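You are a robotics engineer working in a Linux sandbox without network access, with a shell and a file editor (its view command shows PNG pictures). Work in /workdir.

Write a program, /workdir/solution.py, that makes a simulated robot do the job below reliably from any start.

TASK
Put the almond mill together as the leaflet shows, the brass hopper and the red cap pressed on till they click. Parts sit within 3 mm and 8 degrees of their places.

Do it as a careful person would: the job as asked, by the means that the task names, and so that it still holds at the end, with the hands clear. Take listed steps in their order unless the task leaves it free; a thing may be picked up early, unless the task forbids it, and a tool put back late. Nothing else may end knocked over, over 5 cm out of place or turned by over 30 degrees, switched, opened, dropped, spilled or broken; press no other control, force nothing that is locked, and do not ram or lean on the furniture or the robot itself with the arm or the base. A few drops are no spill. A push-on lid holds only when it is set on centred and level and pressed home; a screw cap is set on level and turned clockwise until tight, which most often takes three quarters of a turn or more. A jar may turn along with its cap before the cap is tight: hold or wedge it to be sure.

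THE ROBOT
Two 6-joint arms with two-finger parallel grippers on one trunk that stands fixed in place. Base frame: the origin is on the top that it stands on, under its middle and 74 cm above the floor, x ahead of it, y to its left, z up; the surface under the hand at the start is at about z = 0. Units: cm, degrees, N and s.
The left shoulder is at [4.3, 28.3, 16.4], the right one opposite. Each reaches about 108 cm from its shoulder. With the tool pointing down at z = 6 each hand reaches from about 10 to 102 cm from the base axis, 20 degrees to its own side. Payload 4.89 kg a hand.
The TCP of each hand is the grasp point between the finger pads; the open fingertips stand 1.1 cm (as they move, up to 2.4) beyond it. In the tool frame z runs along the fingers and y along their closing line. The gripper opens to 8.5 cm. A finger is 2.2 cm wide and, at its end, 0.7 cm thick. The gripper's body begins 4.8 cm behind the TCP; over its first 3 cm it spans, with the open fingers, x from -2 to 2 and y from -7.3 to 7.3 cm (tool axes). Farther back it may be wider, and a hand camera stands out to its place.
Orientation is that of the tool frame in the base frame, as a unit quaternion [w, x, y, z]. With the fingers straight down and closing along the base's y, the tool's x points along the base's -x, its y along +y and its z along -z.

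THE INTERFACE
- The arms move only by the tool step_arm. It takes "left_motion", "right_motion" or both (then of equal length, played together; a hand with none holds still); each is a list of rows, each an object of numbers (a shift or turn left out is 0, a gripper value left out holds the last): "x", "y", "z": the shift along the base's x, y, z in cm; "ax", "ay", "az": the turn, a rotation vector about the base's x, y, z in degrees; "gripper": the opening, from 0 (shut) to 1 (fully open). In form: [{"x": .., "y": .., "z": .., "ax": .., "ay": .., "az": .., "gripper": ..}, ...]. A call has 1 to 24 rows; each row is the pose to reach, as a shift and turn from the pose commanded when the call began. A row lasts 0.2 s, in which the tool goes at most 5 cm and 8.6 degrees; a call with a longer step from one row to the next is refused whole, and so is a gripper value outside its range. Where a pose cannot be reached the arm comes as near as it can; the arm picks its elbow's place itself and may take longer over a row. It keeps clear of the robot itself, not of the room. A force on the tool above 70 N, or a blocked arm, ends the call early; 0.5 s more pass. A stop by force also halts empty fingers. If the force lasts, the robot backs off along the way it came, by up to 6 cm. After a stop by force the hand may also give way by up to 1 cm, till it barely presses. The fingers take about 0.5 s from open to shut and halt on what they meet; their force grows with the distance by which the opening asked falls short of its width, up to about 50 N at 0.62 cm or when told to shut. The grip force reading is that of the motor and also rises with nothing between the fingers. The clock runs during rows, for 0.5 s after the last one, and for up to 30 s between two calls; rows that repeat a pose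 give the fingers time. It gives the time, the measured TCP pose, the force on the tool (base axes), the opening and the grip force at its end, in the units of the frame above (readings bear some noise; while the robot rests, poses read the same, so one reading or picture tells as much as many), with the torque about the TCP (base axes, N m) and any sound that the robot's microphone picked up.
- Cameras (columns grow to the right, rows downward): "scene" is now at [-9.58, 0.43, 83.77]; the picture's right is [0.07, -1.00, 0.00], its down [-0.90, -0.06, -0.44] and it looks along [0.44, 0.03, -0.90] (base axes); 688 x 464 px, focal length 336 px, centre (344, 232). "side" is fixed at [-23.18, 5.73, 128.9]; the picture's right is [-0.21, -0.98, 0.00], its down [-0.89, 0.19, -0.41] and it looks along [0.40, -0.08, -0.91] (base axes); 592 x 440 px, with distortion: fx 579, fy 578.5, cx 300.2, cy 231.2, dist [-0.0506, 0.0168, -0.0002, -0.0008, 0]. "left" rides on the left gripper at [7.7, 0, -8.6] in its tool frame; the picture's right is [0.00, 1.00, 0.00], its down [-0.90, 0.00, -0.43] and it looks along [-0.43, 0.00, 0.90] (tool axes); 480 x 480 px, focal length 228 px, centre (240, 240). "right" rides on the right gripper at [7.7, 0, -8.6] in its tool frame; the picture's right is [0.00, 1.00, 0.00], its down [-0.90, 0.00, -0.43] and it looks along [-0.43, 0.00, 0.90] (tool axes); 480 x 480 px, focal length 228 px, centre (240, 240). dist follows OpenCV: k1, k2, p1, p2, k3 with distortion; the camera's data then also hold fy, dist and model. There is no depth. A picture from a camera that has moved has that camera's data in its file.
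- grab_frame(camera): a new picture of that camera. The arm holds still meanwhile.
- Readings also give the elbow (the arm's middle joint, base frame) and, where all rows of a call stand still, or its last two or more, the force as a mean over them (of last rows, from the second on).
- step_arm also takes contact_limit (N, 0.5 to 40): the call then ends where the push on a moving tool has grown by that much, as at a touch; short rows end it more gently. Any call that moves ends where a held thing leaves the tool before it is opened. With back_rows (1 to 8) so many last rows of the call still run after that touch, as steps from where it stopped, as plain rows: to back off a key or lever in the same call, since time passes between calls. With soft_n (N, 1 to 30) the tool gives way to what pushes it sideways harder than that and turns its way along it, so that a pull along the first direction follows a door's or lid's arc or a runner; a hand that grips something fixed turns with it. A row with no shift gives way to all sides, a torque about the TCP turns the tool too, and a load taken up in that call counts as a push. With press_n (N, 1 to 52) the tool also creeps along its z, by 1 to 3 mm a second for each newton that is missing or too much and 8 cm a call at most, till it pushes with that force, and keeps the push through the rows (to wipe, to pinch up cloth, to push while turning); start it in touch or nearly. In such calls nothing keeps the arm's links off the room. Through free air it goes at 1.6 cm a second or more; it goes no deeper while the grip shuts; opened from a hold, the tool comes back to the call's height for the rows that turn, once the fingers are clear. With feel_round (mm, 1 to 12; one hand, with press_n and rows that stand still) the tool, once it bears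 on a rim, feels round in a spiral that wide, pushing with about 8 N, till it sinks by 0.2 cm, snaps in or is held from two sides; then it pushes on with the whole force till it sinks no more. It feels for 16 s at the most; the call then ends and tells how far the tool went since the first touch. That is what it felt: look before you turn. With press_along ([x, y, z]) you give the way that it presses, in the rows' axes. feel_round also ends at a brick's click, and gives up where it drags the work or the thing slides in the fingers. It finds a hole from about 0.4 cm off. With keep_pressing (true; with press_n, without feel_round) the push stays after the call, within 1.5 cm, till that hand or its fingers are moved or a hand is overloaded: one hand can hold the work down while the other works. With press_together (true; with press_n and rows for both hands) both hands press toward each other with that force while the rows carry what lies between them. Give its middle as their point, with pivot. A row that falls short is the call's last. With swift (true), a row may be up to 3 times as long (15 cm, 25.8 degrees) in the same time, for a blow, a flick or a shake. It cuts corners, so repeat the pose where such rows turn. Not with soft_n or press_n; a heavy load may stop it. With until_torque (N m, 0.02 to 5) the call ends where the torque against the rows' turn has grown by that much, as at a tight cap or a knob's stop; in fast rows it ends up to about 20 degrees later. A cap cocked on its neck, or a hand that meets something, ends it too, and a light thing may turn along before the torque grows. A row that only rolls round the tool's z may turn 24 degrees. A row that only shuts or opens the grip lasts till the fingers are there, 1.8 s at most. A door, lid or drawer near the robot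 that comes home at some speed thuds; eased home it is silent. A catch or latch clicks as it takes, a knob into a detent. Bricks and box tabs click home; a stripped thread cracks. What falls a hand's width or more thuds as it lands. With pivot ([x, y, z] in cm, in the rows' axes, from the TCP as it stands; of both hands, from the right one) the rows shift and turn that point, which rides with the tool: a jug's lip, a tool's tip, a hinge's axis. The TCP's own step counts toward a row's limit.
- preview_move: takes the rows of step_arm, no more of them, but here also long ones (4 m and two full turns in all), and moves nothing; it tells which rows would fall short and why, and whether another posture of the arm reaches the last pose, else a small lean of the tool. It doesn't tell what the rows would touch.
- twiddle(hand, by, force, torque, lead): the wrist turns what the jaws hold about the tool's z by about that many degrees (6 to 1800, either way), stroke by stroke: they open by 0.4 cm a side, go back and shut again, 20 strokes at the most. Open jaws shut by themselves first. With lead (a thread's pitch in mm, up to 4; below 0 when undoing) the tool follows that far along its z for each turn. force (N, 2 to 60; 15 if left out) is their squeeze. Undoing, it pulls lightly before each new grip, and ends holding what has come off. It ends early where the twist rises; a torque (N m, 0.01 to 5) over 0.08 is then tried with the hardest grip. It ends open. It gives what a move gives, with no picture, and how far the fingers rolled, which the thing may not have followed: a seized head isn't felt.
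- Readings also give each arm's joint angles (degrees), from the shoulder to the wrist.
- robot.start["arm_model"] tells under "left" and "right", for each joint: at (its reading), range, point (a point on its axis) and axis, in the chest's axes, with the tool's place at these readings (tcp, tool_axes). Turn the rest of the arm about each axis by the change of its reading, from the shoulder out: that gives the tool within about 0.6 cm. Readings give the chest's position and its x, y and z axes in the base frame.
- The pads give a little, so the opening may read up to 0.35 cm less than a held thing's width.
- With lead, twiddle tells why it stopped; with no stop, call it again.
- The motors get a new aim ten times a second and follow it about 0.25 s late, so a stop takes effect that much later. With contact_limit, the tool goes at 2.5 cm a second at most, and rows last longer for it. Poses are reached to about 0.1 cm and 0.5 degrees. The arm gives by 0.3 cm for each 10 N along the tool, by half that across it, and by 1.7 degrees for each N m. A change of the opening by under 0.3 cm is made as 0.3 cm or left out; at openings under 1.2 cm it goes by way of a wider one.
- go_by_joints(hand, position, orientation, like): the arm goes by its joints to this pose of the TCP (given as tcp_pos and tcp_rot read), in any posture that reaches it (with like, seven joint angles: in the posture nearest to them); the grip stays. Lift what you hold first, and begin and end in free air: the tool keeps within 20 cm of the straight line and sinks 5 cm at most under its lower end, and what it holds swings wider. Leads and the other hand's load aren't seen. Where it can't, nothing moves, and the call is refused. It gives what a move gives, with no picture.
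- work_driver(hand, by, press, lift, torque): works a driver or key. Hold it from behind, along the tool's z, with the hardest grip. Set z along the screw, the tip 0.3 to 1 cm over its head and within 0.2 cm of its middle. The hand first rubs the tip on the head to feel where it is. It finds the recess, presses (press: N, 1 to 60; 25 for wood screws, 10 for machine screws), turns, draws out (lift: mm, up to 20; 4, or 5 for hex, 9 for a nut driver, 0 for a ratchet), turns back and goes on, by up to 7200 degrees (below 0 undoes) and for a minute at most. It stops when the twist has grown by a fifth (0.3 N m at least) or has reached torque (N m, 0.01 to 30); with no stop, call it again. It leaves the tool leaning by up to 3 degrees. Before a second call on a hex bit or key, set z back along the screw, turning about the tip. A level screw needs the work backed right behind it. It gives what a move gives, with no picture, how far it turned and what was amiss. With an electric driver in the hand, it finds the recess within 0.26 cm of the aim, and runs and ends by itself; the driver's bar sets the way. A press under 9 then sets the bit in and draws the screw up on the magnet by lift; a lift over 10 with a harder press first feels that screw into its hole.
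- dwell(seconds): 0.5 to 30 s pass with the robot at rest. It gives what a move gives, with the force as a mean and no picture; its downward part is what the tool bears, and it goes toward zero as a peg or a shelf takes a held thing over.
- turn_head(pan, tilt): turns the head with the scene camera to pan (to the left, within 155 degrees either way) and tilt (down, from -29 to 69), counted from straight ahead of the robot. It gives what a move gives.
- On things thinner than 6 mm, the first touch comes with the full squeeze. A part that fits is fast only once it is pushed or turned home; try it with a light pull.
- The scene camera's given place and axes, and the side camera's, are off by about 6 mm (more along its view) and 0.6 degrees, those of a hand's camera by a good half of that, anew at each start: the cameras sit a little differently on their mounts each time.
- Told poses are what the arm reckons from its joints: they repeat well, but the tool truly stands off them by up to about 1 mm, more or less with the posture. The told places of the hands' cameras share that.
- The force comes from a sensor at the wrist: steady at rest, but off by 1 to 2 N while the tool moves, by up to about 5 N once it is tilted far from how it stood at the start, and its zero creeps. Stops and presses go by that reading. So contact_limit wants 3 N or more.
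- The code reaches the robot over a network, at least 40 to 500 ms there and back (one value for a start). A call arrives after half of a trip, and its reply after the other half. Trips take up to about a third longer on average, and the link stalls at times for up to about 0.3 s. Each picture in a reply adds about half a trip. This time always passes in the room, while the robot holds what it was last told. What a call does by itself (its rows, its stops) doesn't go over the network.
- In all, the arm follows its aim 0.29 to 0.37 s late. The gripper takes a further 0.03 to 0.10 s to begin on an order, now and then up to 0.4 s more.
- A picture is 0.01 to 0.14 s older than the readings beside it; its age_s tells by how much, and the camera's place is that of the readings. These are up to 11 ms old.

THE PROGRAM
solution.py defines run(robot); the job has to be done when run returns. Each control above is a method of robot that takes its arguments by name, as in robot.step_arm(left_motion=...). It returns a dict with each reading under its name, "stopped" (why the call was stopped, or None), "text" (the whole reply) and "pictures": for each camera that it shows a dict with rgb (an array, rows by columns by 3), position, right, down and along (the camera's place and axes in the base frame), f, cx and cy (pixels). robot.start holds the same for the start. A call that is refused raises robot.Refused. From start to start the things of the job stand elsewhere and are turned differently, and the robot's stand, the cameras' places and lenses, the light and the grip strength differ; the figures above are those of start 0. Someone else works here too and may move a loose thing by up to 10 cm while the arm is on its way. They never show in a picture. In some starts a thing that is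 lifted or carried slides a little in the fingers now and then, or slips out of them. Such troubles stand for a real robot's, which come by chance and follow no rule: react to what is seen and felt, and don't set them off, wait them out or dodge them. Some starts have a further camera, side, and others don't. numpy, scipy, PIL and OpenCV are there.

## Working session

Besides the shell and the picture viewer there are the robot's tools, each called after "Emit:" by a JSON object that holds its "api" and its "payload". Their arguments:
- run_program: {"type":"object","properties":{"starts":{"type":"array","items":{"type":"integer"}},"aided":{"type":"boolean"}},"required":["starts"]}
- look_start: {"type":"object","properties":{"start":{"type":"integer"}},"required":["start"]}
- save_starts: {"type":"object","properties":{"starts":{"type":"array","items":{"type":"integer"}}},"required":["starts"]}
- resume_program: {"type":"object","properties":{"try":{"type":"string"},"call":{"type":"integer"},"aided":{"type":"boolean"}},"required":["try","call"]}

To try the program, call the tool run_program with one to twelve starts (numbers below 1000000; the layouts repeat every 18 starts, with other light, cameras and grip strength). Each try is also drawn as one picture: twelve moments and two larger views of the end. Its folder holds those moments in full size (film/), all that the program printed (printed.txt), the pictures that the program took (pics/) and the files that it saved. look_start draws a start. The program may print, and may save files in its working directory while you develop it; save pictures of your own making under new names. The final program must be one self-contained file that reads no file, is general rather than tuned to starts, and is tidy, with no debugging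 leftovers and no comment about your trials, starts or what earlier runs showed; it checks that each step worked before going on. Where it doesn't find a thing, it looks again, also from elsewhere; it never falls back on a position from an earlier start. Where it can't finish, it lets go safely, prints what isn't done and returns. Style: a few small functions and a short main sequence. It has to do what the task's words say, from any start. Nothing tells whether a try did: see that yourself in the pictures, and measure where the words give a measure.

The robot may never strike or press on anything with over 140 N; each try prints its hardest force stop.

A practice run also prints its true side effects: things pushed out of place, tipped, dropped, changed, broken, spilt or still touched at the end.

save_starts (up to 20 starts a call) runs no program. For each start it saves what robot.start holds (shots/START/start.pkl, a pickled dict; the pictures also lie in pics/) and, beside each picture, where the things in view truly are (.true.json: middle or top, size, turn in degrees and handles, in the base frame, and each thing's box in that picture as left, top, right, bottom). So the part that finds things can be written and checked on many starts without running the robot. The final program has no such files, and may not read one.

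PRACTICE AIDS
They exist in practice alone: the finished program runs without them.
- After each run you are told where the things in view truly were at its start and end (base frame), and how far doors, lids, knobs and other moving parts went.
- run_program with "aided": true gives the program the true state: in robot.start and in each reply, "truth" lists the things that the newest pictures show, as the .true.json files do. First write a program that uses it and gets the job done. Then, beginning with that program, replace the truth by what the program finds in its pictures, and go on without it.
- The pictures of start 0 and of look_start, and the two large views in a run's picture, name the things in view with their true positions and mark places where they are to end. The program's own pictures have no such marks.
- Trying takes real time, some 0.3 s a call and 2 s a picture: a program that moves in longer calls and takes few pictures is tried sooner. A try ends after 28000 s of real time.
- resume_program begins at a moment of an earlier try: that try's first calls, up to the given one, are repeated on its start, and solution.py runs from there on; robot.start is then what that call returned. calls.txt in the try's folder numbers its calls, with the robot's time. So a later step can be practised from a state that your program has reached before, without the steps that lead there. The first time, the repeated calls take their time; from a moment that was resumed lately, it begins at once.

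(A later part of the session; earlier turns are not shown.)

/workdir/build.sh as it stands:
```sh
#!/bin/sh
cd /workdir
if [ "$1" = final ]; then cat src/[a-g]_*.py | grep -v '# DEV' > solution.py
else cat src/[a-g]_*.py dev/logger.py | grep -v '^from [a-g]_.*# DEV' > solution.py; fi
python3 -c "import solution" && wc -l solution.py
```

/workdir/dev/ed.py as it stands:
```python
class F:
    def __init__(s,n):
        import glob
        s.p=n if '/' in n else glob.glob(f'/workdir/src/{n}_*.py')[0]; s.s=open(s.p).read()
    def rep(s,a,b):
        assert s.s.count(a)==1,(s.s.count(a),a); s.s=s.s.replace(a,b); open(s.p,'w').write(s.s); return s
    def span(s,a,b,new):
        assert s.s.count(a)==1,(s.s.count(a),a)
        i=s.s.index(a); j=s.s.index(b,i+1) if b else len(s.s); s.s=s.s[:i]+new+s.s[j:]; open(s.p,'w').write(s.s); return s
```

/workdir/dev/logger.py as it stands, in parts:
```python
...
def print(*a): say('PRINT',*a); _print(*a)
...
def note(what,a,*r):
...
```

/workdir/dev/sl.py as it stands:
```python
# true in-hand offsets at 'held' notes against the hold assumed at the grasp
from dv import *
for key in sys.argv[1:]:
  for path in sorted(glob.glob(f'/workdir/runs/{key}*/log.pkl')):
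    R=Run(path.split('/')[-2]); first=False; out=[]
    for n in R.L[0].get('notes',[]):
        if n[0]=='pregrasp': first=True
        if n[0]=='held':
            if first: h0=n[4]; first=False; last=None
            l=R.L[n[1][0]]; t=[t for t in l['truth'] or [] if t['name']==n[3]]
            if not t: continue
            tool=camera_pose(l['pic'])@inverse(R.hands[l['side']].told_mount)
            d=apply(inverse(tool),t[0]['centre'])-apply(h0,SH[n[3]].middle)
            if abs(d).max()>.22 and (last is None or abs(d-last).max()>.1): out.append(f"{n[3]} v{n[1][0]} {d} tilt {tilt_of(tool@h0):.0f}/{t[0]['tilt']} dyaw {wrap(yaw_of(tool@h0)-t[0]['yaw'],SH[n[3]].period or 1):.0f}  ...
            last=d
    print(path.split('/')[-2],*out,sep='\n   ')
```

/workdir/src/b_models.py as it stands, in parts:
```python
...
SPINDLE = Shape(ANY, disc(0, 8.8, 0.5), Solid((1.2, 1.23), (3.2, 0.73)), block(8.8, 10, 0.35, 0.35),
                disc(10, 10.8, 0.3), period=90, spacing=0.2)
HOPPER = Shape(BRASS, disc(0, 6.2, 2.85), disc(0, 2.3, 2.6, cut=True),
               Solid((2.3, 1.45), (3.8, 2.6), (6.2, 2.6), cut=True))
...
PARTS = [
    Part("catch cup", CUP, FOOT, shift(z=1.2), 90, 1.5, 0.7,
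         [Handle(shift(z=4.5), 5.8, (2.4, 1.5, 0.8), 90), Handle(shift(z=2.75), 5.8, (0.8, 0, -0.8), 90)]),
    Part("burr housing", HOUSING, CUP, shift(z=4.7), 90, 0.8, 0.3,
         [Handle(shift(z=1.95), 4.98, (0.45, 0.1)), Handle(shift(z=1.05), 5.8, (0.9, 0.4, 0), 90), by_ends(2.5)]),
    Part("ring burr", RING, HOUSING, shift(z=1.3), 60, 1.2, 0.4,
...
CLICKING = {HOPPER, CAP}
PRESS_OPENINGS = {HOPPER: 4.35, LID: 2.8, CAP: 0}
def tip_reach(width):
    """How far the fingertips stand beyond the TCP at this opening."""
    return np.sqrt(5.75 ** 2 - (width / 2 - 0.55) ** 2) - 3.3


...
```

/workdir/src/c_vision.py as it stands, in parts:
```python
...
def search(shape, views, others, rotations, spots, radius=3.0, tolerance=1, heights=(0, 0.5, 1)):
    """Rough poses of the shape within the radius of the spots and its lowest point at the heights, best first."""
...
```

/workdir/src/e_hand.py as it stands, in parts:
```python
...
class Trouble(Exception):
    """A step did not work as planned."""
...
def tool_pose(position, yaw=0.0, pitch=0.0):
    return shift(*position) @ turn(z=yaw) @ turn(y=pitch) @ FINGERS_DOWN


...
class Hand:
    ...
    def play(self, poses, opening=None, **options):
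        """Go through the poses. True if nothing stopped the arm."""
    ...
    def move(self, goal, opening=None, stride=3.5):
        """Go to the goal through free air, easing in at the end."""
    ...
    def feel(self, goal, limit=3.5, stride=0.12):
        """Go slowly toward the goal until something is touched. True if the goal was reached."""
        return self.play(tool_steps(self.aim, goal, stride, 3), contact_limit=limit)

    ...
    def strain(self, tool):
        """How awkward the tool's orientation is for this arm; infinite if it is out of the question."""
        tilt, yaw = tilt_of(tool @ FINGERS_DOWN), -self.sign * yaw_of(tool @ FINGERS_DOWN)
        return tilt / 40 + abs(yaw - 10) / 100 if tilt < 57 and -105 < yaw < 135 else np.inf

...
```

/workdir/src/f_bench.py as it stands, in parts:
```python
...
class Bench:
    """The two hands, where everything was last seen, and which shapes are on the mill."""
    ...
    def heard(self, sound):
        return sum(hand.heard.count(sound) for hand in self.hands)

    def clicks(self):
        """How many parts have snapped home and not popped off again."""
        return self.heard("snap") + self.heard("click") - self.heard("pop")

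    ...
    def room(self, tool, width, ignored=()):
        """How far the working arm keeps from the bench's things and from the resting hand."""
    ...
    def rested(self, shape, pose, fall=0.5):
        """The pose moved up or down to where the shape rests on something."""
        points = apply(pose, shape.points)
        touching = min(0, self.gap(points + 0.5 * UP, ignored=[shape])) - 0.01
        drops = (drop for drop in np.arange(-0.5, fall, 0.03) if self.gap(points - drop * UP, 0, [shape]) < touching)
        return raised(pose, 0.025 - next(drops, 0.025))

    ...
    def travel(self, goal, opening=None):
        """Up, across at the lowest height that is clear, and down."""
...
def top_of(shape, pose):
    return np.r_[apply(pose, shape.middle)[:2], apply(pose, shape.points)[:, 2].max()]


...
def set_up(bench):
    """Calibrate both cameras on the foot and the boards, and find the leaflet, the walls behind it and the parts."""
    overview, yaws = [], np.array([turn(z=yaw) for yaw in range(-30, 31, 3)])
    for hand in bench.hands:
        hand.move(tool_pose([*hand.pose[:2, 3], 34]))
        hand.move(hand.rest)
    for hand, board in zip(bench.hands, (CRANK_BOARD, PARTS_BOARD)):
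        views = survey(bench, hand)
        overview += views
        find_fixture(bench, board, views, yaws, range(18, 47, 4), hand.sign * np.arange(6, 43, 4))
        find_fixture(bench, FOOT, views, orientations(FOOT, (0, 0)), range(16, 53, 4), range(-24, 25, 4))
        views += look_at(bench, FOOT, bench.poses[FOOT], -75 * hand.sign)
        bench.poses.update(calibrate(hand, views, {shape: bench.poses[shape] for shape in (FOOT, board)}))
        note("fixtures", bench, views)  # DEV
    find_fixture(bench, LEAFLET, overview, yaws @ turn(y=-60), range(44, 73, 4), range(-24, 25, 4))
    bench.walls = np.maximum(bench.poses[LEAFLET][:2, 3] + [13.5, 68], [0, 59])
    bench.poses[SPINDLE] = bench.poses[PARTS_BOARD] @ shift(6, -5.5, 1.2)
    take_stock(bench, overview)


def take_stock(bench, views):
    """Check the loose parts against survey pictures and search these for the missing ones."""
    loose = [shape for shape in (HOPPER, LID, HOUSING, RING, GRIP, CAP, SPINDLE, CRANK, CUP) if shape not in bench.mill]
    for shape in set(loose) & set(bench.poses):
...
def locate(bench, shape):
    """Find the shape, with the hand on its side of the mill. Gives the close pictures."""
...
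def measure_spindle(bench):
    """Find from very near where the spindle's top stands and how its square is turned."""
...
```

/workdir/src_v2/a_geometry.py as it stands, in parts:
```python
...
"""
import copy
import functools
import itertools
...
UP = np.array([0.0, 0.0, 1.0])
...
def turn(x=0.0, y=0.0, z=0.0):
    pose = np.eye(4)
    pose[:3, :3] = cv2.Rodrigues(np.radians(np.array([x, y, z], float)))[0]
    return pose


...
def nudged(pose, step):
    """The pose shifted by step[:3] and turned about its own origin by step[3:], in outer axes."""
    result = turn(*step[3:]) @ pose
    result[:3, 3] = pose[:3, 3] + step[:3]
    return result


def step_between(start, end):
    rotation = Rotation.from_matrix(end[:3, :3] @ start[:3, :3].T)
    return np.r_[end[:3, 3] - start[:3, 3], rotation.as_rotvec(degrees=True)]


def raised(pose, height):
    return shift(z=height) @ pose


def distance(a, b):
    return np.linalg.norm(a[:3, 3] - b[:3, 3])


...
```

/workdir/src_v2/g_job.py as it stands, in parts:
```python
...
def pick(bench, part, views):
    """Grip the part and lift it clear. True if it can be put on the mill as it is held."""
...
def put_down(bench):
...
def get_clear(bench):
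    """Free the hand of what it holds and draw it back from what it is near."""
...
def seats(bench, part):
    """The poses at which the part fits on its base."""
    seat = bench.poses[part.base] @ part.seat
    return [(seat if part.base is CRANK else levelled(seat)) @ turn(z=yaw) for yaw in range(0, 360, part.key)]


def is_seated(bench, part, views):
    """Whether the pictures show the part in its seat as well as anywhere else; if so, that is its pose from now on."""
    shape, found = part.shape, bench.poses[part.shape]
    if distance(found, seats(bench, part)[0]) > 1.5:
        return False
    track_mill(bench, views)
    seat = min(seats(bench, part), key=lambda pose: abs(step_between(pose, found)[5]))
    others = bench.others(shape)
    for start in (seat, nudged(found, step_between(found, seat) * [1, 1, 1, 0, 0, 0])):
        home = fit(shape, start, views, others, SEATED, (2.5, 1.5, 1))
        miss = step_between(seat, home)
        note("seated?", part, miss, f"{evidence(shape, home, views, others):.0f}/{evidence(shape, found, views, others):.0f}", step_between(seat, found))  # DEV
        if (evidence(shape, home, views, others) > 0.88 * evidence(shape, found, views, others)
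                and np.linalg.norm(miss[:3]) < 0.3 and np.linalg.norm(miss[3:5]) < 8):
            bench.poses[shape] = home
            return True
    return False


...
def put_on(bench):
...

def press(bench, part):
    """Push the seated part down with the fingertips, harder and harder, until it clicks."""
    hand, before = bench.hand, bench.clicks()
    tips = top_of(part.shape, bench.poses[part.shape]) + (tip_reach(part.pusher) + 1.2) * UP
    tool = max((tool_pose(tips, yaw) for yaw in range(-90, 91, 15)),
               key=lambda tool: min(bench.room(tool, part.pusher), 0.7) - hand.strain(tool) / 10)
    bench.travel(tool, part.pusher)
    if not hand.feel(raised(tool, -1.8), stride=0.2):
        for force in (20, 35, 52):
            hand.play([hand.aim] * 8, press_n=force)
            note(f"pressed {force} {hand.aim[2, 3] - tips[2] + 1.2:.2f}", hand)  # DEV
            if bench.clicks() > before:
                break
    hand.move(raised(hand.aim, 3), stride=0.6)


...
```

```bash
cd /workdir; cat > dev/e2.py <<'EOF'
from ed import F
F('g').span('def press(bench',None,'''def press(bench, shape):
    """Push the seated shape down with the fingertips, harder and harder, until something clicks."""
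    hand, before, opening = bench.hand, bench.clicks(), PRESS_OPENINGS[shape]
    tips = top_of(shape, bench.poses[shape]) + (tip_reach(opening) + 1.2) * UP
    tool = max((tool_pose(tips, yaw) for yaw in range(-90, 91, 15)),
               key=lambda tool: min(bench.room(raised(tool, -0.5), opening), 0.6) - hand.strain(tool) / 10)
    bench.travel(tool, opening)
    if not hand.feel(raised(tool, -2.6), stride=0.2):
        for force in (20, 32, 42, 52):
            hand.play([hand.aim] * 8, press_n=force)
            note(f"pressed {force} {hand.aim[2, 3] - tips[2] + 1.2:.2f}", hand)  # DEV
            if bench.clicks() > before:
                break
    hand.move(raised(tool, 2), stride=0.6)


def clicks_missing(bench, part):
    return len(CLICKING & {part.shape, *bench.mill}) - bench.clicks()


def press_home(bench, part):
    """Press on what has yet to click, or has popped off again. True if every click that is due has been heard."""
    built = {part.shape, *bench.mill}
    for shape in (CAP, LID if LID in built else HOPPER):
        if shape in built and clicks_missing(bench, part) > 0:
            press(bench, shape)
    return clicks_missing(bench, part) <= 0


def advance(bench, part):
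    """Look at the part and take the next step that it needs. True once it needs none."""
    get_clear(bench)
    if part.shape in CLICKING and clicks_missing(bench, part) <= 0:
        bench.poses[part.shape] = seats(bench, part)[0]
        return True
    views = locate(bench, part.shape)
    if is_seated(bench, part, views):
        return press_home(bench, part)
    if part.base is SPINDLE and distance(bench.poses[part.shape], seats(bench, part)[0]) > 3:
        measure_spindle(bench)
    if pick(bench, part, views):
        put_on(bench)
    else:
        put_down(bench)
    return False


def assemble(bench, part):
    """Work on the part until it is seen in its seat."""
    bumps = 0
    for _ in range(14):
        try:
            if advance(bench, part):
                bench.mill.append(part.shape)
                return
        except Trouble as trouble:
            print(f"{part.name}: {trouble}")
            bumps += isinstance(trouble, Bumped)
            if isinstance(trouble, Lost) or bumps > 1:
                break
            if isinstance(trouble, Slipped):
                bench.poses[part.shape] = bench.rested(part.shape, bench.hand.aim @ bench.hand.hold, 40)
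                bench.may_lie.add(part.shape)
    raise Trouble(f"the {part.name} could not be put on")


def withdraw(bench):
    """Set down whatever is held and take the hand away from the work."""
    for _ in range(3):
        try:
            get_clear(bench)
            bench.travel(bench.hand.rest)
            return
        except Trouble as trouble:
            print(f"while withdrawing: {trouble}")


def run(robot):
    bench = Bench(robot)
    try:
        set_up(bench)
        for part in PARTS:
            assemble(bench, part)
        print("The mill is put together.")
    except Trouble as trouble:
        print(f"Stopped: {trouble}. Not done:", ", ".join(part.name for part in PARTS if part.shape not in bench.mill))
    withdraw(bench)
''').rep('''    seat = min(seats(bench, part), key=lambda pose: abs(step_between(pose, found)[5]))
    others = bench.others(shape)
    for start in (seat, nudged(found, step_between(found, seat) * [1, 1, 1, 0, 0, 0])):''','''    seat = min(seats(bench, part), key=lambda pose: abs(step_between(pose, found)[5])) @ turn(y=part.sag)
    others = bench.others(shape)
    for start in (seat, nudged(found, step_between(found, seat) * [1, 1, 1, 0, 0, 0]), found):''')
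F('f').rep('''    take_stock(bench, overview)
''','''    take_stock(bench, overview)
    for part in reversed(PARTS):
        if part.shape not in bench.poses:
            with contextlib.suppress(Lost):
                locate(bench, part.shape)
''')
F('a').rep('import copy\n','import contextlib\nimport copy\n')
EOF
./py e2.py; ./build.sh
```

```text
1425 solution.py
```

Emit:
{"api": "run_program", "payload": {"starts": [0,8,9,10,12,14,16,17], "aided": true}}

```text
start 0: the program ran to its end; ended at 676 s after 333 calls; force stops 0; side effects: none; picture: runs/016_start0/film.png
truly, at the start (base frame, cm): mill foot middle [26.8, 6.3, 1.4], turned -173.0 degrees; catch cup middle [29.0, 24.7, 3.8], turned 66.0 degrees; burr housing middle [19.1, 19.9, 2.2], turned -30.0 degrees; ring burr middle [42.4, 27.7, 2.1], turned 43.0 degrees; burr spindle middle [37.3, 24.8, 6.6], turned -87.0 degrees; hopper lid middle [26.2, -9.9, 2.0], turned -169.0 degrees; mill crank middle [21.0, -28.4, 2.4], turned 159.0 degrees; wooden grip middle [25.7, -18.8, 2.8], turned 175.0 degrees; hopper middle [39.4, -9.3, 4.1], turned 144.0 degrees; spindle cap middle [22.1, -22.7, 1.8], turned -98.0 degrees; mill leaflet middle [57.6, 5.3, 13.3], turned -89.0 degrees; mill parts board middle [31.0, 30.0, 1.2], turned -87.0 degrees; crank board middle [31.6, -18.7, 1.0], turned -89.0 degrees
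truly, at the end (base frame, cm): mill foot middle [26.8, 6.3, 1.4], turned -173.0 degrees; catch cup middle [26.8, 6.3, 4.0], turned 97.0 degrees; burr housing middle [26.8, 6.3, 7.2], turned 7.0 degrees; ring burr middle [26.8, 6.4, 8.3], turned 7.0 degrees; burr spindle middle [26.7, 6.3, 11.4], turned -83.0 degrees; hopper lid middle [26.7, 6.3, 13.8], turned -172.0 degrees; mill crank middle [23.1, 5.9, 16.5], turned -173.0 degrees; wooden grip middle [19.3, 5.5, 17.5], turned 170.0 degrees; hopper middle [26.8, 6.3, 10.3], turned 147.0 degrees; spindle cap middle [26.6, 6.3, 16.9], turned -104.0 degrees; napkin middle [33.6, -48.8, 3.2], its own corners [[34.8, -41.5, 0.0], [39.9, -49.2, 0.4], [32.7, -56.8, 0.1], [29.3, -49.5, 3.5]], 19% lying open; mill parts board middle [31.1, 30.0, 1.2], turned -87.0 degrees; crank board middle [31.6, -18.7, 1.0], turned -89.0 degrees
burr housing: it is no longer there
The mill is put together.

start 8: the program ran to its end; ended at 634 s after 322 calls; force stops 0; side effects: none; picture: runs/016_start8/film.png
truly, at the start (base frame, cm): mill foot middle [36.3, -1.6, 1.4], turned -86.0 degrees; catch cup middle [42.7, 31.3, 3.5], turned 27.0 degrees; burr housing middle [27.2, 27.2, 2.3], turned -75.0 degrees; ring burr middle [40.0, 19.6, 2.1], turned -165.0 degrees; burr spindle middle [43.0, 13.0, 6.6], turned -90.0 degrees; hopper lid middle [33.6, -15.6, 2.0], turned -23.0 degrees; mill crank middle [31.6, -33.9, 2.5], turned 167.0 degrees; wooden grip middle [43.4, -21.8, 2.8], turned -173.0 degrees; hopper middle [50.6, -33.0, 3.8], turned -52.0 degrees; spindle cap middle [30.8, -28.7, 1.8], turned -170.0 degrees; mill leaflet middle [62.1, -1.8, 13.3], turned -90.0 degrees; mill parts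 board middle [37.0, 18.5, 1.2], turned -90.0 degrees; crank board middle [37.0, -26.5, 1.0], turned -90.0 degrees
truly, at the end (base frame, cm): mill foot middle [36.3, -1.6, 1.4], turned -86.0 degrees; catch cup middle [36.3, -1.5, 4.0], turned 4.0 degrees; burr housing middle [36.3, -1.5, 7.2], turned -86.0 degrees; ring burr middle [36.3, -1.4, 8.3], turned -146.0 degrees; burr spindle middle [36.2, -1.5, 11.4], turned -87.0 degrees; hopper lid middle [36.2, -1.5, 13.8], turned -37.0 degrees; mill crank middle [32.5, -1.7, 16.5], turned -177.0 degrees; wooden grip middle [28.8, -1.9, 17.5], turned 179.0 degrees; hopper middle [36.3, -1.5, 10.3], turned -61.0 degrees; spindle cap middle [36.1, -1.5, 16.9], turned 114.0 degrees; napkin middle [38.6, -58.8, 3.2], its own corners [[39.8, -51.5, 0.0], [44.9, -59.1, 0.4], [37.7, -66.8, 0.1], [34.4, -59.5, 3.5]], 19% lying open; crank board middle [37.0, -26.5, 1.0], turned -90.0 degrees; mill parts board middle [37.0, 18.5, 1.2], turned -90.0 degrees
The mill is put together.

start 9: the program ran to its end; ended at 642 s after 298 calls; force stops 0; side effects: none; picture: runs/016_start9/film.png
truly, at the start (base frame, cm): mill foot middle [31.3, 0.6, 1.4], turned -94.0 degrees; catch cup middle [35.3, 32.6, 3.8], turned -60.0 degrees; burr housing middle [24.4, 35.2, 2.3], turned -122.0 degrees; ring burr middle [30.8, 16.9, 2.1], turned 2.0 degrees; burr spindle middle [39.1, 22.1, 6.6], turned -88.0 degrees; hopper lid middle [27.9, -13.6, 2.0], turned -138.0 degrees; mill crank middle [23.9, -26.2, 2.5], turned 30.0 degrees; wooden grip middle [23.6, -33.2, 2.8], turned 127.0 degrees; hopper middle [42.2, -12.0, 3.7], turned 8.0 degrees; spindle cap middle [23.3, -20.2, 1.8], turned 82.0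 degrees; mill leaflet middle [57.1, -1.2, 13.3], turned -91.0 degrees; mill parts board middle [32.9, 27.3, 1.2], turned -88.0 degrees; crank board middle [31.2, -23.5, 1.0], turned -90.0 degrees
truly, at the end (base frame, cm): mill foot middle [31.3, 0.6, 1.4], turned -94.0 degrees; catch cup middle [31.3, 0.6, 4.0], turned -94.0 degrees; burr housing middle [31.3, 0.6, 7.2], turned -94.0 degrees; ring burr middle [31.3, 0.6, 8.3], turned 26.0 degrees; burr spindle middle [31.3, 0.6, 11.4], turned -89.0 degrees; hopper lid middle [31.3, 0.6, 13.8], turned -145.0 degrees; mill crank middle [35.0, 0.6, 16.5], turned 1.0 degrees; wooden grip middle [38.7, 0.7, 17.5], turned 124.0 degrees; hopper middle [31.3, 0.6, 10.3], turned 7.0 degrees; spindle cap middle [31.4, 0.6, 16.9], turned 78.0 degrees; napkin middle [33.6, -53.8, 3.2], its own corners [[34.8, -46.5, 0.0], [39.9, -54.2, 0.4], [32.7, -61.8, 0.1], [29.3, -54.5, 3.5]], 19% lying open; mill parts board middle [32.9, 27.4, 1.2], turned -87.0 degrees; crank board middle [31.2, -23.5, 1.0], turned -90.0 degrees
The mill is put together.

start 10: the program ran to its end; ended at 513 s after 296 calls; force stops 0; side effects: none; picture: runs/016_start10/film.png
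truly, at the start (base frame, cm): mill foot middle [41.5, 0.2, 1.4], turned -178.0 degrees; catch cup middle [42.7, 31.4, 3.8], turned -152.0 degrees; burr housing middle [26.6, 23.6, 2.3], turned -165.0 degrees; ring burr middle [35.0, 12.9, 2.1], turned -54.0 degrees; burr spindle middle [41.5, 19.2, 6.6], turned -79.0 degrees; hopper lid middle [37.0, -28.2, 2.0], turned -173.0 degrees; mill crank middle [48.7, -27.7, 2.1], turned 167.0 degrees; wooden grip middle [35.7, -14.9, 2.8], turned -92.0 degrees; hopper middle [44.7, -19.0, 4.1], turned 31.0 degrees; spindle cap middle [37.6, -10.5, 1.8], turned 15.0 degrees; mill leaflet middle [61.8, 1.0, 13.3], turned -89.0 degrees; crank board middle [37.0, -21.5, 1.0], turned -90.0 degrees; mill parts board middle [34.5, 23.4, 1.2], turned -79.0 degrees; napkin middle [38.6, -53.8, 3.2], its own corners [[39.8, -46.5, 0.0], [44.9, -54.2, 0.4], [37.7, -61.8, 0.1], [34.3, -54.5, 3.5]], 19% lying open
truly, at the end (base frame, cm): mill foot middle [41.5, 0.2, 1.4], turned -178.0 degrees; catch cup middle [41.5, 0.2, 4.0], turned -178.0 degrees; burr housing middle [41.5, 0.3, 7.2], turned -178.0 degrees; ring burr middle [41.5, 0.3, 8.3], turned -58.0 degrees; burr spindle middle [41.5, 0.3, 11.4], turned -82.0 degrees; hopper lid middle [41.5, 0.3, 13.8], turned -172.0 degrees; mill crank middle [41.0, 4.0, 16.5], turned 98.0 degrees; wooden grip middle [40.5, 7.7, 17.5], turned -97.0 degrees; hopper middle [41.5, 0.3, 10.3], turned 43.0 degrees; spindle cap middle [41.5, 0.4, 16.9], turned 12.0 degrees; napkin middle [38.6, -53.8, 3.2], its own corners [[39.8, -46.5, 0.0], [44.9, -54.2, 0.4], [37.7, -61.8, 0.1], [34.3, -54.5, 3.5]], 19% lying open; mill parts board middle [34.5, 23.4, 1.2], turned -79.0 degrees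; crank board middle [37.0, -21.5, 1.0], turned -90.0 degrees
The mill is put together.

start 12: the program ran to its end; ended at 605 s after 348 calls; force stops 0; side effects: none; picture: runs/016_start12/film.png
truly, at the start (base frame, cm): mill foot middle [39.5, -5.1, 1.4], turned 13.0 degrees; catch cup middle [26.7, 30.3, 3.8], turned -75.0 degrees; burr housing middle [26.0, 20.1, 2.3], turned -22.0 degrees; ring burr middle [34.7, 8.0, 1.8], turned 92.0 degrees; burr spindle middle [42.7, 17.1, 6.6], turned -76.0 degrees; hopper lid middle [24.2, -29.9, 1.7], turned -100.0 degrees; mill crank middle [24.9, -16.2, 2.1], turned -79.0 degrees; wooden grip middle [31.3, -36.6, 2.8], turned -66.0 degrees; hopper middle [44.7, -31.1, 4.1], turned -61.0 degrees; spindle cap middle [35.4, -20.5, 1.8], turned 168.0 degrees; mill leaflet middle [61.4, -5.9, 13.3], turned -90.0 degrees; crank board middle [37.0, -26.5, 1.0], turned -90.0 degrees; mill parts board middle [35.6, 21.0, 1.2], turned -76.0 degrees
truly, at the end (base frame, cm): mill foot middle [39.5, -5.1, 1.4], turned 13.0 degrees; catch cup middle [39.4, -5.0, 4.0], turned -77.0 degrees; burr housing middle [39.4, -5.0, 7.1], turned 13.0 degrees; ring burr middle [39.3, -5.0, 8.3], turned 73.0 degrees; burr spindle middle [39.4, -5.0, 11.4], turned -77.0 degrees; hopper lid middle [39.4, -4.9, 13.8], turned -99.0 degrees; mill crank middle [43.0, -4.1, 16.5], turned 13.0 degrees; wooden grip middle [46.6, -3.3, 17.5], turned -59.0 degrees; hopper middle [39.4, -5.0, 10.3], turned -50.0 degrees; spindle cap middle [39.5, -4.9, 16.9], turned 163.0 degrees; napkin middle [38.6, -58.8, 3.2], its own corners [[39.8, -51.5, 0.0], [44.9, -59.2, 0.4], [37.7, -66.8, 0.1], [34.3, -59.5, 3.5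]], 19% lying open; crank board middle [37.0, -26.5, 1.0], turned -90.0 degrees; mill parts board middle [35.6, 21.1, 1.2], turned -76.0 degrees
The mill is put together.

start 14: the program ran to its end; ended at 756 s after 403 calls; force stops 0; side effects: none; picture: runs/016_start14/film.png
truly, at the start (base frame, cm): mill foot middle [28.8, -0.1, 1.4], turned 18.0 degrees; catch cup middle [18.5, 12.8, 3.4], turned 112.0 degrees; burr housing middle [31.0, 22.6, 2.3], turned 135.0 degrees; ring burr middle [40.3, 33.7, 2.1], turned 96.0 degrees; burr spindle middle [38.0, 18.0, 6.6], turned -90.0 degrees; hopper lid middle [36.6, -33.9, 2.0], turned -57.0 degrees; mill crank middle [18.9, -27.0, 2.2], turned 110.0 degrees; wooden grip middle [36.5, -26.5, 2.8], turned 82.0 degrees; hopper middle [42.2, -15.2, 4.1], turned 76.0 degrees; spindle cap middle [44.3, -31.0, 0.8], turned 76.0 degrees; mill leaflet middle [57.5, 0.5, 13.3], turned -91.0 degrees; crank board middle [31.4, -22.5, 1.0], turned -91.0 degrees; mill parts board middle [32.0, 23.5, 1.2], turned -90.0 degrees; napkin middle [33.6, -53.8, 3.2], its own corners [[34.8, -46.5, 0.0], [39.9, -54.2, 0.4], [32.7, -61.8, 0.1], [29.3, -54.5, 3.5]], 19% lying open
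truly, at the end (base frame, cm): mill foot middle [28.8, -0.1, 1.4], turned 18.0 degrees; catch cup middle [28.8, -0.2, 4.0], turned 108.0 degrees; burr housing middle [28.7, -0.3, 7.2], turned 108.0 degrees; ring burr middle [28.7, -0.3, 8.3], turned 108.0 degrees; burr spindle middle [28.8, -0.3, 11.4], turned -77.0 degrees; hopper lid middle [28.8, -0.3, 13.8], turned -49.0 degrees; mill crank middle [32.4, 0.6, 16.5], turned 13.0 degrees; wooden grip middle [36.0, 1.4, 17.5], turned 79.0 degrees; hopper middle [28.7, -0.3, 10.3], turned 82.0 degrees; spindle cap middle [28.9, -0.3, 16.9], turned 76.0 degrees; napkin middle [33.6, -53.8, 3.2], its own corners [[34.8, -46.5, 0.0], [39.9, -54.2, 0.4], [32.7, -61.8, 0.1], [29.3, -54.5, 3.5]], 19% lying open; mill parts board middle [32.0, 23.4, 1.2], turned -90.0 degrees; crank board middle [31.4, -22.5, 1.0], turned -91.0 degrees
hopper: it slipped out of the fingers
The mill is put together.

start 16: the program ran to its end; ended at 452 s after 235 calls; force stops 0; side effects: none; picture: runs/016_start16/film.png
truly, at the start (base frame, cm): mill foot middle [37.9, 5.7, 1.4], turned 2.0 degrees; catch cup middle [41.7, 38.1, 3.8], turned 123.0 degrees; burr housing middle [26.0, 18.3, 2.3], turned -154.0 degrees; ring burr middle [38.6, 16.0, 1.8], turned -142.0 degrees; burr spindle middle [38.0, 23.0, 6.6], turned -90.0 degrees; hopper lid middle [22.5, -10.8, 2.0], turned 123.0 degrees; mill crank middle [19.9, -24.1, 2.2], turned -134.0 degrees; wooden grip middle [30.2, -26.6, 2.8], turned -4.0 degrees; hopper middle [42.0, -12.5, 4.1], turned -94.0 degrees; spindle cap middle [31.1, -20.2, 1.8], turned -24.0 degrees; mill leaflet middle [56.9, 7.0, 13.3], turned -89.0 degrees; crank board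 middle [31.9, -16.7, 1.0], turned -89.0 degrees; mill parts board middle [32.0, 28.5, 1.2], turned -90.0 degrees; napkin middle [33.6, -48.8, 3.2], its own corners [[34.8, -41.5, 0.0], [39.9, -49.2, 0.4], [32.7, -56.8, 0.1], [29.3, -49.5, 3.5]], 19% lying open
truly, at the end (base frame, cm): mill foot middle [37.9, 5.7, 1.4], turned 3.0 degrees; catch cup middle [37.9, 5.7, 4.0], turned 92.0 degrees; burr housing middle [37.9, 5.6, 7.2], turned -179.0 degrees; ring burr middle [38.0, 5.6, 8.3], turned -119.0 degrees; burr spindle middle [37.9, 5.6, 11.4], turned -96.0 degrees; hopper lid middle [22.5, -10.8, 2.0], turned 123.0 degrees; mill crank middle [19.9, -24.1, 2.2], turned -134.0 degrees; wooden grip middle [30.2, -26.6, 2.8], turned -4.0 degrees; hopper middle [42.0, -12.5, 4.1], turned -94.0 degrees; spindle cap middle [31.1, -20.2, 1.8], turned -24.0 degrees; napkin middle [33.6, -48.8, 3.2], its own corners [[34.8, -41.5, 0.0], [39.9, -49.2, 0.4], [32.7, -56.8, 0.1], [29.3, -49.5, 3.5]], 19% lying open; mill parts board middle [32.1, 28.2, 1.2], turned -90.0 degrees; crank board middle [31.9, -16.7, 1.0], turned -89.0 degrees
burr spindle: it is nowhere to be seen
Stopped: the burr spindle could not be put on. Not done: burr spindle, hopper, hopper lid, mill crank, spindle cap, wooden grip

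start 17: the program ran to its end; ended at 554 s after 315 calls; force stops 0; side effects: none; picture: runs/016_start17/film.png
truly, at the start (base frame, cm): mill foot middle [41.8, 1.6, 1.4], turned -87.0 degrees; catch cup middle [38.2, 29.1, 3.8], turned -141.0 degrees; burr housing middle [27.0, 33.1, 2.3], turned -4.0 degrees; ring burr middle [24.9, 24.6, 2.1], turned -96.0 degrees; burr spindle middle [39.5, 18.8, 6.6], turned -96.0 degrees; hopper lid middle [35.4, -25.2, 2.0], turned -66.0 degrees; mill crank middle [26.5, -34.0, 2.1], turned 82.0 degrees; wooden grip middle [16.2, -23.5, 1.2], turned -54.0 degrees; hopper middle [45.5, -10.1, 3.8], turned 54.0 degrees; spindle cap middle [41.9, -33.6, 1.8], turned 145.0 degrees; mill leaflet middle [63.0, 0.4, 13.3], turned -91.0 degrees; crank board middle [37.1, -23.2, 1.0], turned -83.0 degrees; mill parts board middle [34.1, 24.8, 1.2], turned -96.0 degrees; napkin middle [38.6, -53.8, 3.2], its own corners [[39.8, -46.5, 0.0], [44.9, -54.2, 0.4], [37.7, -61.8, 0.1], [34.3, -54.5, 3.5]], 19% lying open
truly, at the end (base frame, cm): mill foot middle [41.8, 1.6, 1.4], turned -87.0 degrees; catch cup middle [41.9, 1.6, 4.0], turned -87.0 degrees; burr housing middle [41.9, 1.6, 7.1], turned 3.0 degrees; ring burr middle [41.8, 1.6, 8.3], turned -116.0 degrees; burr spindle middle [41.9, 1.6, 11.4], turned -90.0 degrees; hopper lid middle [41.9, 1.6, 13.8], turned -66.0 degrees; mill crank middle [45.6, 1.6, 16.5], turned 0.0 degrees; wooden grip middle [49.4, 1.6, 17.5], turned -35.0 degrees; hopper middle [41.9, 1.6, 10.3], turned 90.0 degrees; spindle cap middle [42.0, 1.6, 16.9], turned 155.0 degrees; napkin middle [38.6, -53.8, 3.2], its own corners [[39.8, -46.5, 0.0], [44.9, -54.2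, 0.4], [37.7, -61.8, 0.1], [34.3, -54.5, 3.5]], 19% lying open; mill parts board middle [34.1, 24.8, 1.2], turned -96.0 degrees; crank board middle [37.1, -23.2, 1.0], turned -83.0 degrees
The mill is put together.
```

```bash
cd /workdir; grep -v preview runs/016_start16/notes.txt | grep -n "spindle\|stock" | cut -c1-170 | head -24; ./py sn.py 016_start16 'not recognised' 420; cat dev/sn.py dev/dv.py
```

```text
3:[29 52s] stock walls [68.49 74.89] 0.65 cup 0.45 housing 0.68 burr 0.72 spindle 0.55 hopper 0.62 lid 0.69 crank 0.70 cap 0.72 grip 0.75
51:[152 271s] located burr spindle v45 sup 0.51 at [38.  22.9  6.6] err [-0.04 -0.1   0.02] tilt 0/0 dyaw -4
52:[155 275s] pregrasp burr spindle v46 sup 0.48 at [38.  22.9  6.6] err [-0.03 -0.11  0.02] tilt 0/0 dyaw -3 lean 0 yaw -3 tcp [0.   0.   8.15] open 3.4 handle 0
54:[161 286s] held burr spindle v47 sup 0.57 sc 0.15/0.41 change [ 0.18 -0.01  1.35 -0.2  -1.33 -0.19]  err [-0.26  0.01  0.67] tilt 1/1 dyaw -8
55:[165 291s] held burr spindle v48 sup 0.55 sc 0.54/0.48 change [ 0.03 -0.02  0.    0.06  0.22 -0.22]  err [-0.32  0.02  0.65] tilt 0/2 dyaw -8
58:[175 311s] not recognised burr spindle v50 sup 0.37 at [37.9  5.5 12. ] err [-0.03 -0.13  0.64] tilt 0/0 dyaw -7
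59:[183 323s] stock walls [68.49 74.89] 0.65 spindle MISSING hopper 0.57 lid 0.61 crank 0.00 cap 0.56 grip 0.00
60:[191 345s] not recognised burr spindle v56 sup 0.41 at [53.2 28.   4.3] err [15.32 22.43 -7.05] tilt 119/0 dyaw 3
61:[200 360s] stock walls [68.49 74.89] 0.56 spindle MISSING hopper 0.62 lid 0.72 crank 0.70 cap 0.74 grip 0.77
62:[209 386s] stock walls [68.49 74.89] 0.43 spindle MISSING hopper 0.58 lid 0.64 crank 0.50 cap 0.39 grip 0.47
63:[213 397s] not recognised burr spindle v66 sup 0.24 at [25.5 16.8  2.8] err [-12.41  11.21  -8.57] tilt 103/0 dyaw -13
64:[217 405s] not recognised burr spindle v68 sup 0.17 at [27.4  5.2  6.6] err [-10.54  -0.44  -4.78] tilt 17/0 dyaw -7
65:[226 425s] stock walls [68.49 74.89] 0.54 spindle MISSING hopper 0.63 lid 0.51 crank 0.37 cap 0.66 grip 0.75
66:[230 439s] not recognised burr spindle v74 sup 0.32 at [ 29.8 -47.    4.8] err [ -8.07 -52.64  -6.63] tilt 111/0 dyaw 45
67:[234 447s] not recognised burr spindle v76 sup 0.36 at [ 38.4 -43.5   5.5] err [  0.48 -49.1   -5.9 ] tilt 162/0 dyaw -43
68:[234 447s] PRINT burr spindle: it is nowhere to be seen
69:[234 447s] PRINT Stopped: the burr spindle could not be put on. Not done: burr spindle, hopper, hopper lid, mill crank, spindle cap, wooden grip
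# show notes: sn.py RUN pattern [size]
from dv import *
import re
SH['mill leaflet']=LEAFLET
R=Run(sys.argv[1]); 
for k,m in R.L[0]['mounts'].items(): R.hands[k].mount=m
ims=[]; size=int(sys.argv[3]) if len(sys.argv)>3 else 380
for n in R.L[0]['notes']:
    what,ids,P,name=n[:4]
    if name and re.search(sys.argv[2],f'{what} {name} v{ids[-1]}$'):
        for i in ids:
            v=R.V(i)
            if what=='held': v=v.in_tool_frame()
            others=[(SH[k],p) for k,p in P.items() if k!=name]
            ims.append(overlay(v,[(SH[name],P[name])],size,others,text=what))
            if len(sys.argv)>4: ims.append(overlay(v,[(SH[name],P[name])],size,others,text=what,dots=False))
tile(ims[:16],4 if size<450 else 3 if size<600 else 2,'/workdir/dev/o.png') 
from lm import *
import sys,time; sys.path.insert(0,'../src')
from c_vision import *
np.set_printoptions(precision=2,suppress=True,linewidth=170)
class H: pass
def tool_of(p,R):
    T=np.eye(4);T[:3,:3]=R;T[:3,3]=p; return T
def load(path):
    L=pickle.load(open(path,'rb')); hands={}
    for s in ('left','right'):
        h=hands[s]=H(); h.mount_error=np.eye(4); M=[]
        for l in L:
            if l['side']==s:
                p=l['pic']; M.append(inverse(tool_of(l['p'],l['R']))@tool_of(p['position'],np.c_[p['right'],p['down'],p['along']]))
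        h.told_mount=np.median(M,0)
    def V(i):
        h=hands[L[i]['side']]; h.width=L[i]['w']; v=View(L[i]['pic'],h); v.i=i; return v
    return L,hands,V
def overlay(v,items,size=380,others=(),crop=None,text='',g=.75,full=False,dots=True):
    px=np.vstack([v.project(apply(p,s.points)) for s,p in items]); c=(px.min(0)+px.max(0))/2; r=crop or max(np.ptp(px,axis=0))/2+7
    if full: c,r=np.array([239.5,239.5]),240
    k=size/(2*r); M=np.array([[k,0,size/2-k*c[0]],[0,k,size/2-k*c[1]]])
    im=gam(cv2.warpAffine(v.rgb,M,(size,size),flags=cv2.INTER_CUBIC),g).copy()
    for s,p in items:
        e=v.edges_of(s,p,others)
        if len(e[0]) and dots:
            q=v.match(p,e,1.)[2]
            for u,w in zip(v.project(apply(p,e[0]))@M[:,:2].T+M[:,2],q): cv2.circle(im,(round(u[0]),round(u[1])),1 if size>250 and not full else 0,(0,255,0) if w>.35 else (255,0,255),-1)
    return lab(im,f'{getattr(v,"i","")} {text}')
SH={'mill foot':FOOT,'catch cup':CUP,'burr housing':HOUSING,'ring burr':RING,'burr spindle':SPINDLE,'hopper':HOPPER,'hopper lid':LID,'mill crank':CRANK,'spindle cap':CAP,'wooden grip':GRIP,'mill parts board':PARTS_BOARD,'crank board':CRANK_BOARD}
def true_pose(t):
    s=SH[t['name']]
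    if 'board' in t['name']: return shift(*t['centre'][:2])@turn(z=t['yaw']+90)
    return shift(*t['centre'])@turn(z=t['yaw'])@shift(*-s.middle)
def tr(l,n): return [t for t in l['truth'] if t['name']==n][0]
from e_hand import *
import glob
class Run:
    def __init__(s,key):
        s.path=sorted(glob.glob(f'/workdir/runs/*{key}/log.pkl' if isinstance(key,str) else f'/workdir/runs/*_start{key}/log.pkl'))[-1]
        s.L=pickle.load(open(s.path,'rb')); s.start=s.L[0]['start']; s.hands={k:Hand(s,k) for k in('left','right')}; s.T={}
        for l in s.L[:0:-1]: s.T.update({t['name']:t for t in l['truth'] or []})
    def V(s,i):
        l=s.L[i]; h=s.hands.get(l['side']); p=dict(l['pic']); p['rgb']=cv2.imdecode(np.frombuffer(p['rgb'],np.uint8),1)
        if h: h.width=l['w']
        v=View(p,h); v.i=i; return v
    def ids(s,side=None,*tags): return [i for i,l in enumerate(s.L) if i and side in(None,l['side']) and (not tags or l['tag'] in tags)]
def bundle(hand,views,bodies,reaches=(6,4,2.5,1.5,1,1),extra=None):
    """bodies: list of [shape,pose,prior]"""
    starts=[b[1] for b in bodies]; n=6+6*len(bodies)
    for reach in reaches:
        E=[[v.edges_of(b[0],b[1]) for b in bodies] for v in views]
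        for it in range(3):
            M=np.zeros((n,n)); r=np.zeros(n); mount=hand.told_mount@hand.mount_error
            M[:6,:6]=stiffness([.5]*3+[.5]*3); r[:6]=M[:6,:6]@step_between(mount,hand.told_mount)
            for k,b in enumerate(bodies):
                sl=slice(6+6*k,12+6*k); M[sl,sl]+=b[2]; r[sl]+=b[2]@step_between(b[1],starts[k])
                for v,e in zip(views,E):
                    H,g=v.equations(b[1],e[k],reach,v.eye); J=np.zeros((6,n)); J[:,:6]=-np.kron(np.eye(2),v.tool[:3,:3])
                    A=np.eye(6); A[:3,3:]=np.radians(np.cross(np.eye(3),v.eye-b[1][:3,3])).T; J[:,sl]=A
                    M+=J.T@H@J; r+=J.T@g
            x=np.linalg.solve(M,r); hand.mount_error=inverse(hand.told_mount)@nudged(mount,x[:6])
            for k,b in enumerate(bodies): b[1]=nudged(b[1],x[6+6*k:12+6*k])
            for v in views: v.place(hand.mount_error)
    return np.sqrt(np.diag(np.linalg.inv(M)))[:6]
SH['mill leaflet']=LEAFLET
def noted(key,pat):
    import re, f_bench
    f_bench.note=lambda *a:None
    R=Run(key)
    for k,m in R.L[0]['mounts'].items(): R.hands[k].mount=m
    for n in R.L[0]['notes']:
        what,ids,P,name=n[:4]
        if re.search(pat,f'{what} {name} v{ids[-1]}$'):
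            b=f_bench.Bench(R); b.hands=[R.hands['right'],R.hands['left']]; b.hand=R.hands[R.L[ids[-1]]['side']]; b.poses={SH[k]:p for k,p in P.items()}; b.R=R; b.note=n
            b.truth={t['name']:t for l in R.L[1:ids[-1]+1] for t in l['truth'] or []}
            yield b,SH.get(name),[R.V(i) for i in ids]
```

View /workdir/dev/o.png

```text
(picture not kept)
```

```bash
cd /workdir; cat > dev/st.py <<'EOF'
import sys,glob,re,collections,numpy as np
D=collections.defaultdict(list)
for k in sys.argv[1:]:
  for f in glob.glob(f'/workdir/runs/{k}*/notes.txt'):
    last=None
    for l in open(f):
        m=re.search(r'\] (located|pregrasp|held) ([a-z ]+) v\d+ sup ([\d.]+)(?: at \[\s*\S+\s+\S+\s+([\d.]+))?',l)
        if m:
            D[m[2],m[1]+('-mill' if m[4] and float(m[4])>6.9 else '')].append(float(m[3])); last=m[2]
        if '] lowered [0. 0.]' in l: D[last,'tries'].append(1)
        elif '] lowered' in l: D[last,'tries'][-1]+=1
for n in sorted({k[0] for k in D}):
    print(n.ljust(13),' | '.join(f'{k[1]} {np.sort(v)[:2].round(2).tolist()} {np.median(v):.2f}' for k,v in sorted(D.items()) if k[0]==n and k[1]!='tries'),'| tries',dict(collections.Counter(D[n,'tries'])))
EOF
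./py st.py 013 014 016; ./py sl.py 016 | tail -8; grep -h "pressed\|EVENT" runs/016*/notes.txt | sed 's/^[^]]*] //' | awk '{print $1,$2,$3}' | sed 's/ -\?[0-9]\.[0-9]*$//' | sort | uniq -c
```

```text
   burr spindle v47 [0.07 0.07 2.06] tilt 1/1 dyaw -9 lean 1
016_start17
   catch cup v16 [0.23 0.09 0.1 ] tilt 0/1 dyaw -0 lean 0
   burr housing v23 [ 0.26 -0.02  0.05] tilt 0/0 dyaw -1 lean 10
   ring burr v30 [ 0.22 -0.08  0.06] tilt 0/0 dyaw 0 lean 0
016_start8
   burr housing v28 [ 0.3  -0.02 -0.01] tilt 1/0 dyaw -0 lean 1
016_start9
      8 EVENT stopped in
     16 EVENT {'heard': 'snap',
     14 pressed 20
      7 pressed 32Traceback (most recent call last):
  File "/workdir/dev/st.py", line 11, in <module>
    elif '] lowered' in l: D[last,'tries'][-1]+=1
                           ~~~~~~~~~~~~~~~^^^^
IndexError: list index out of range
```

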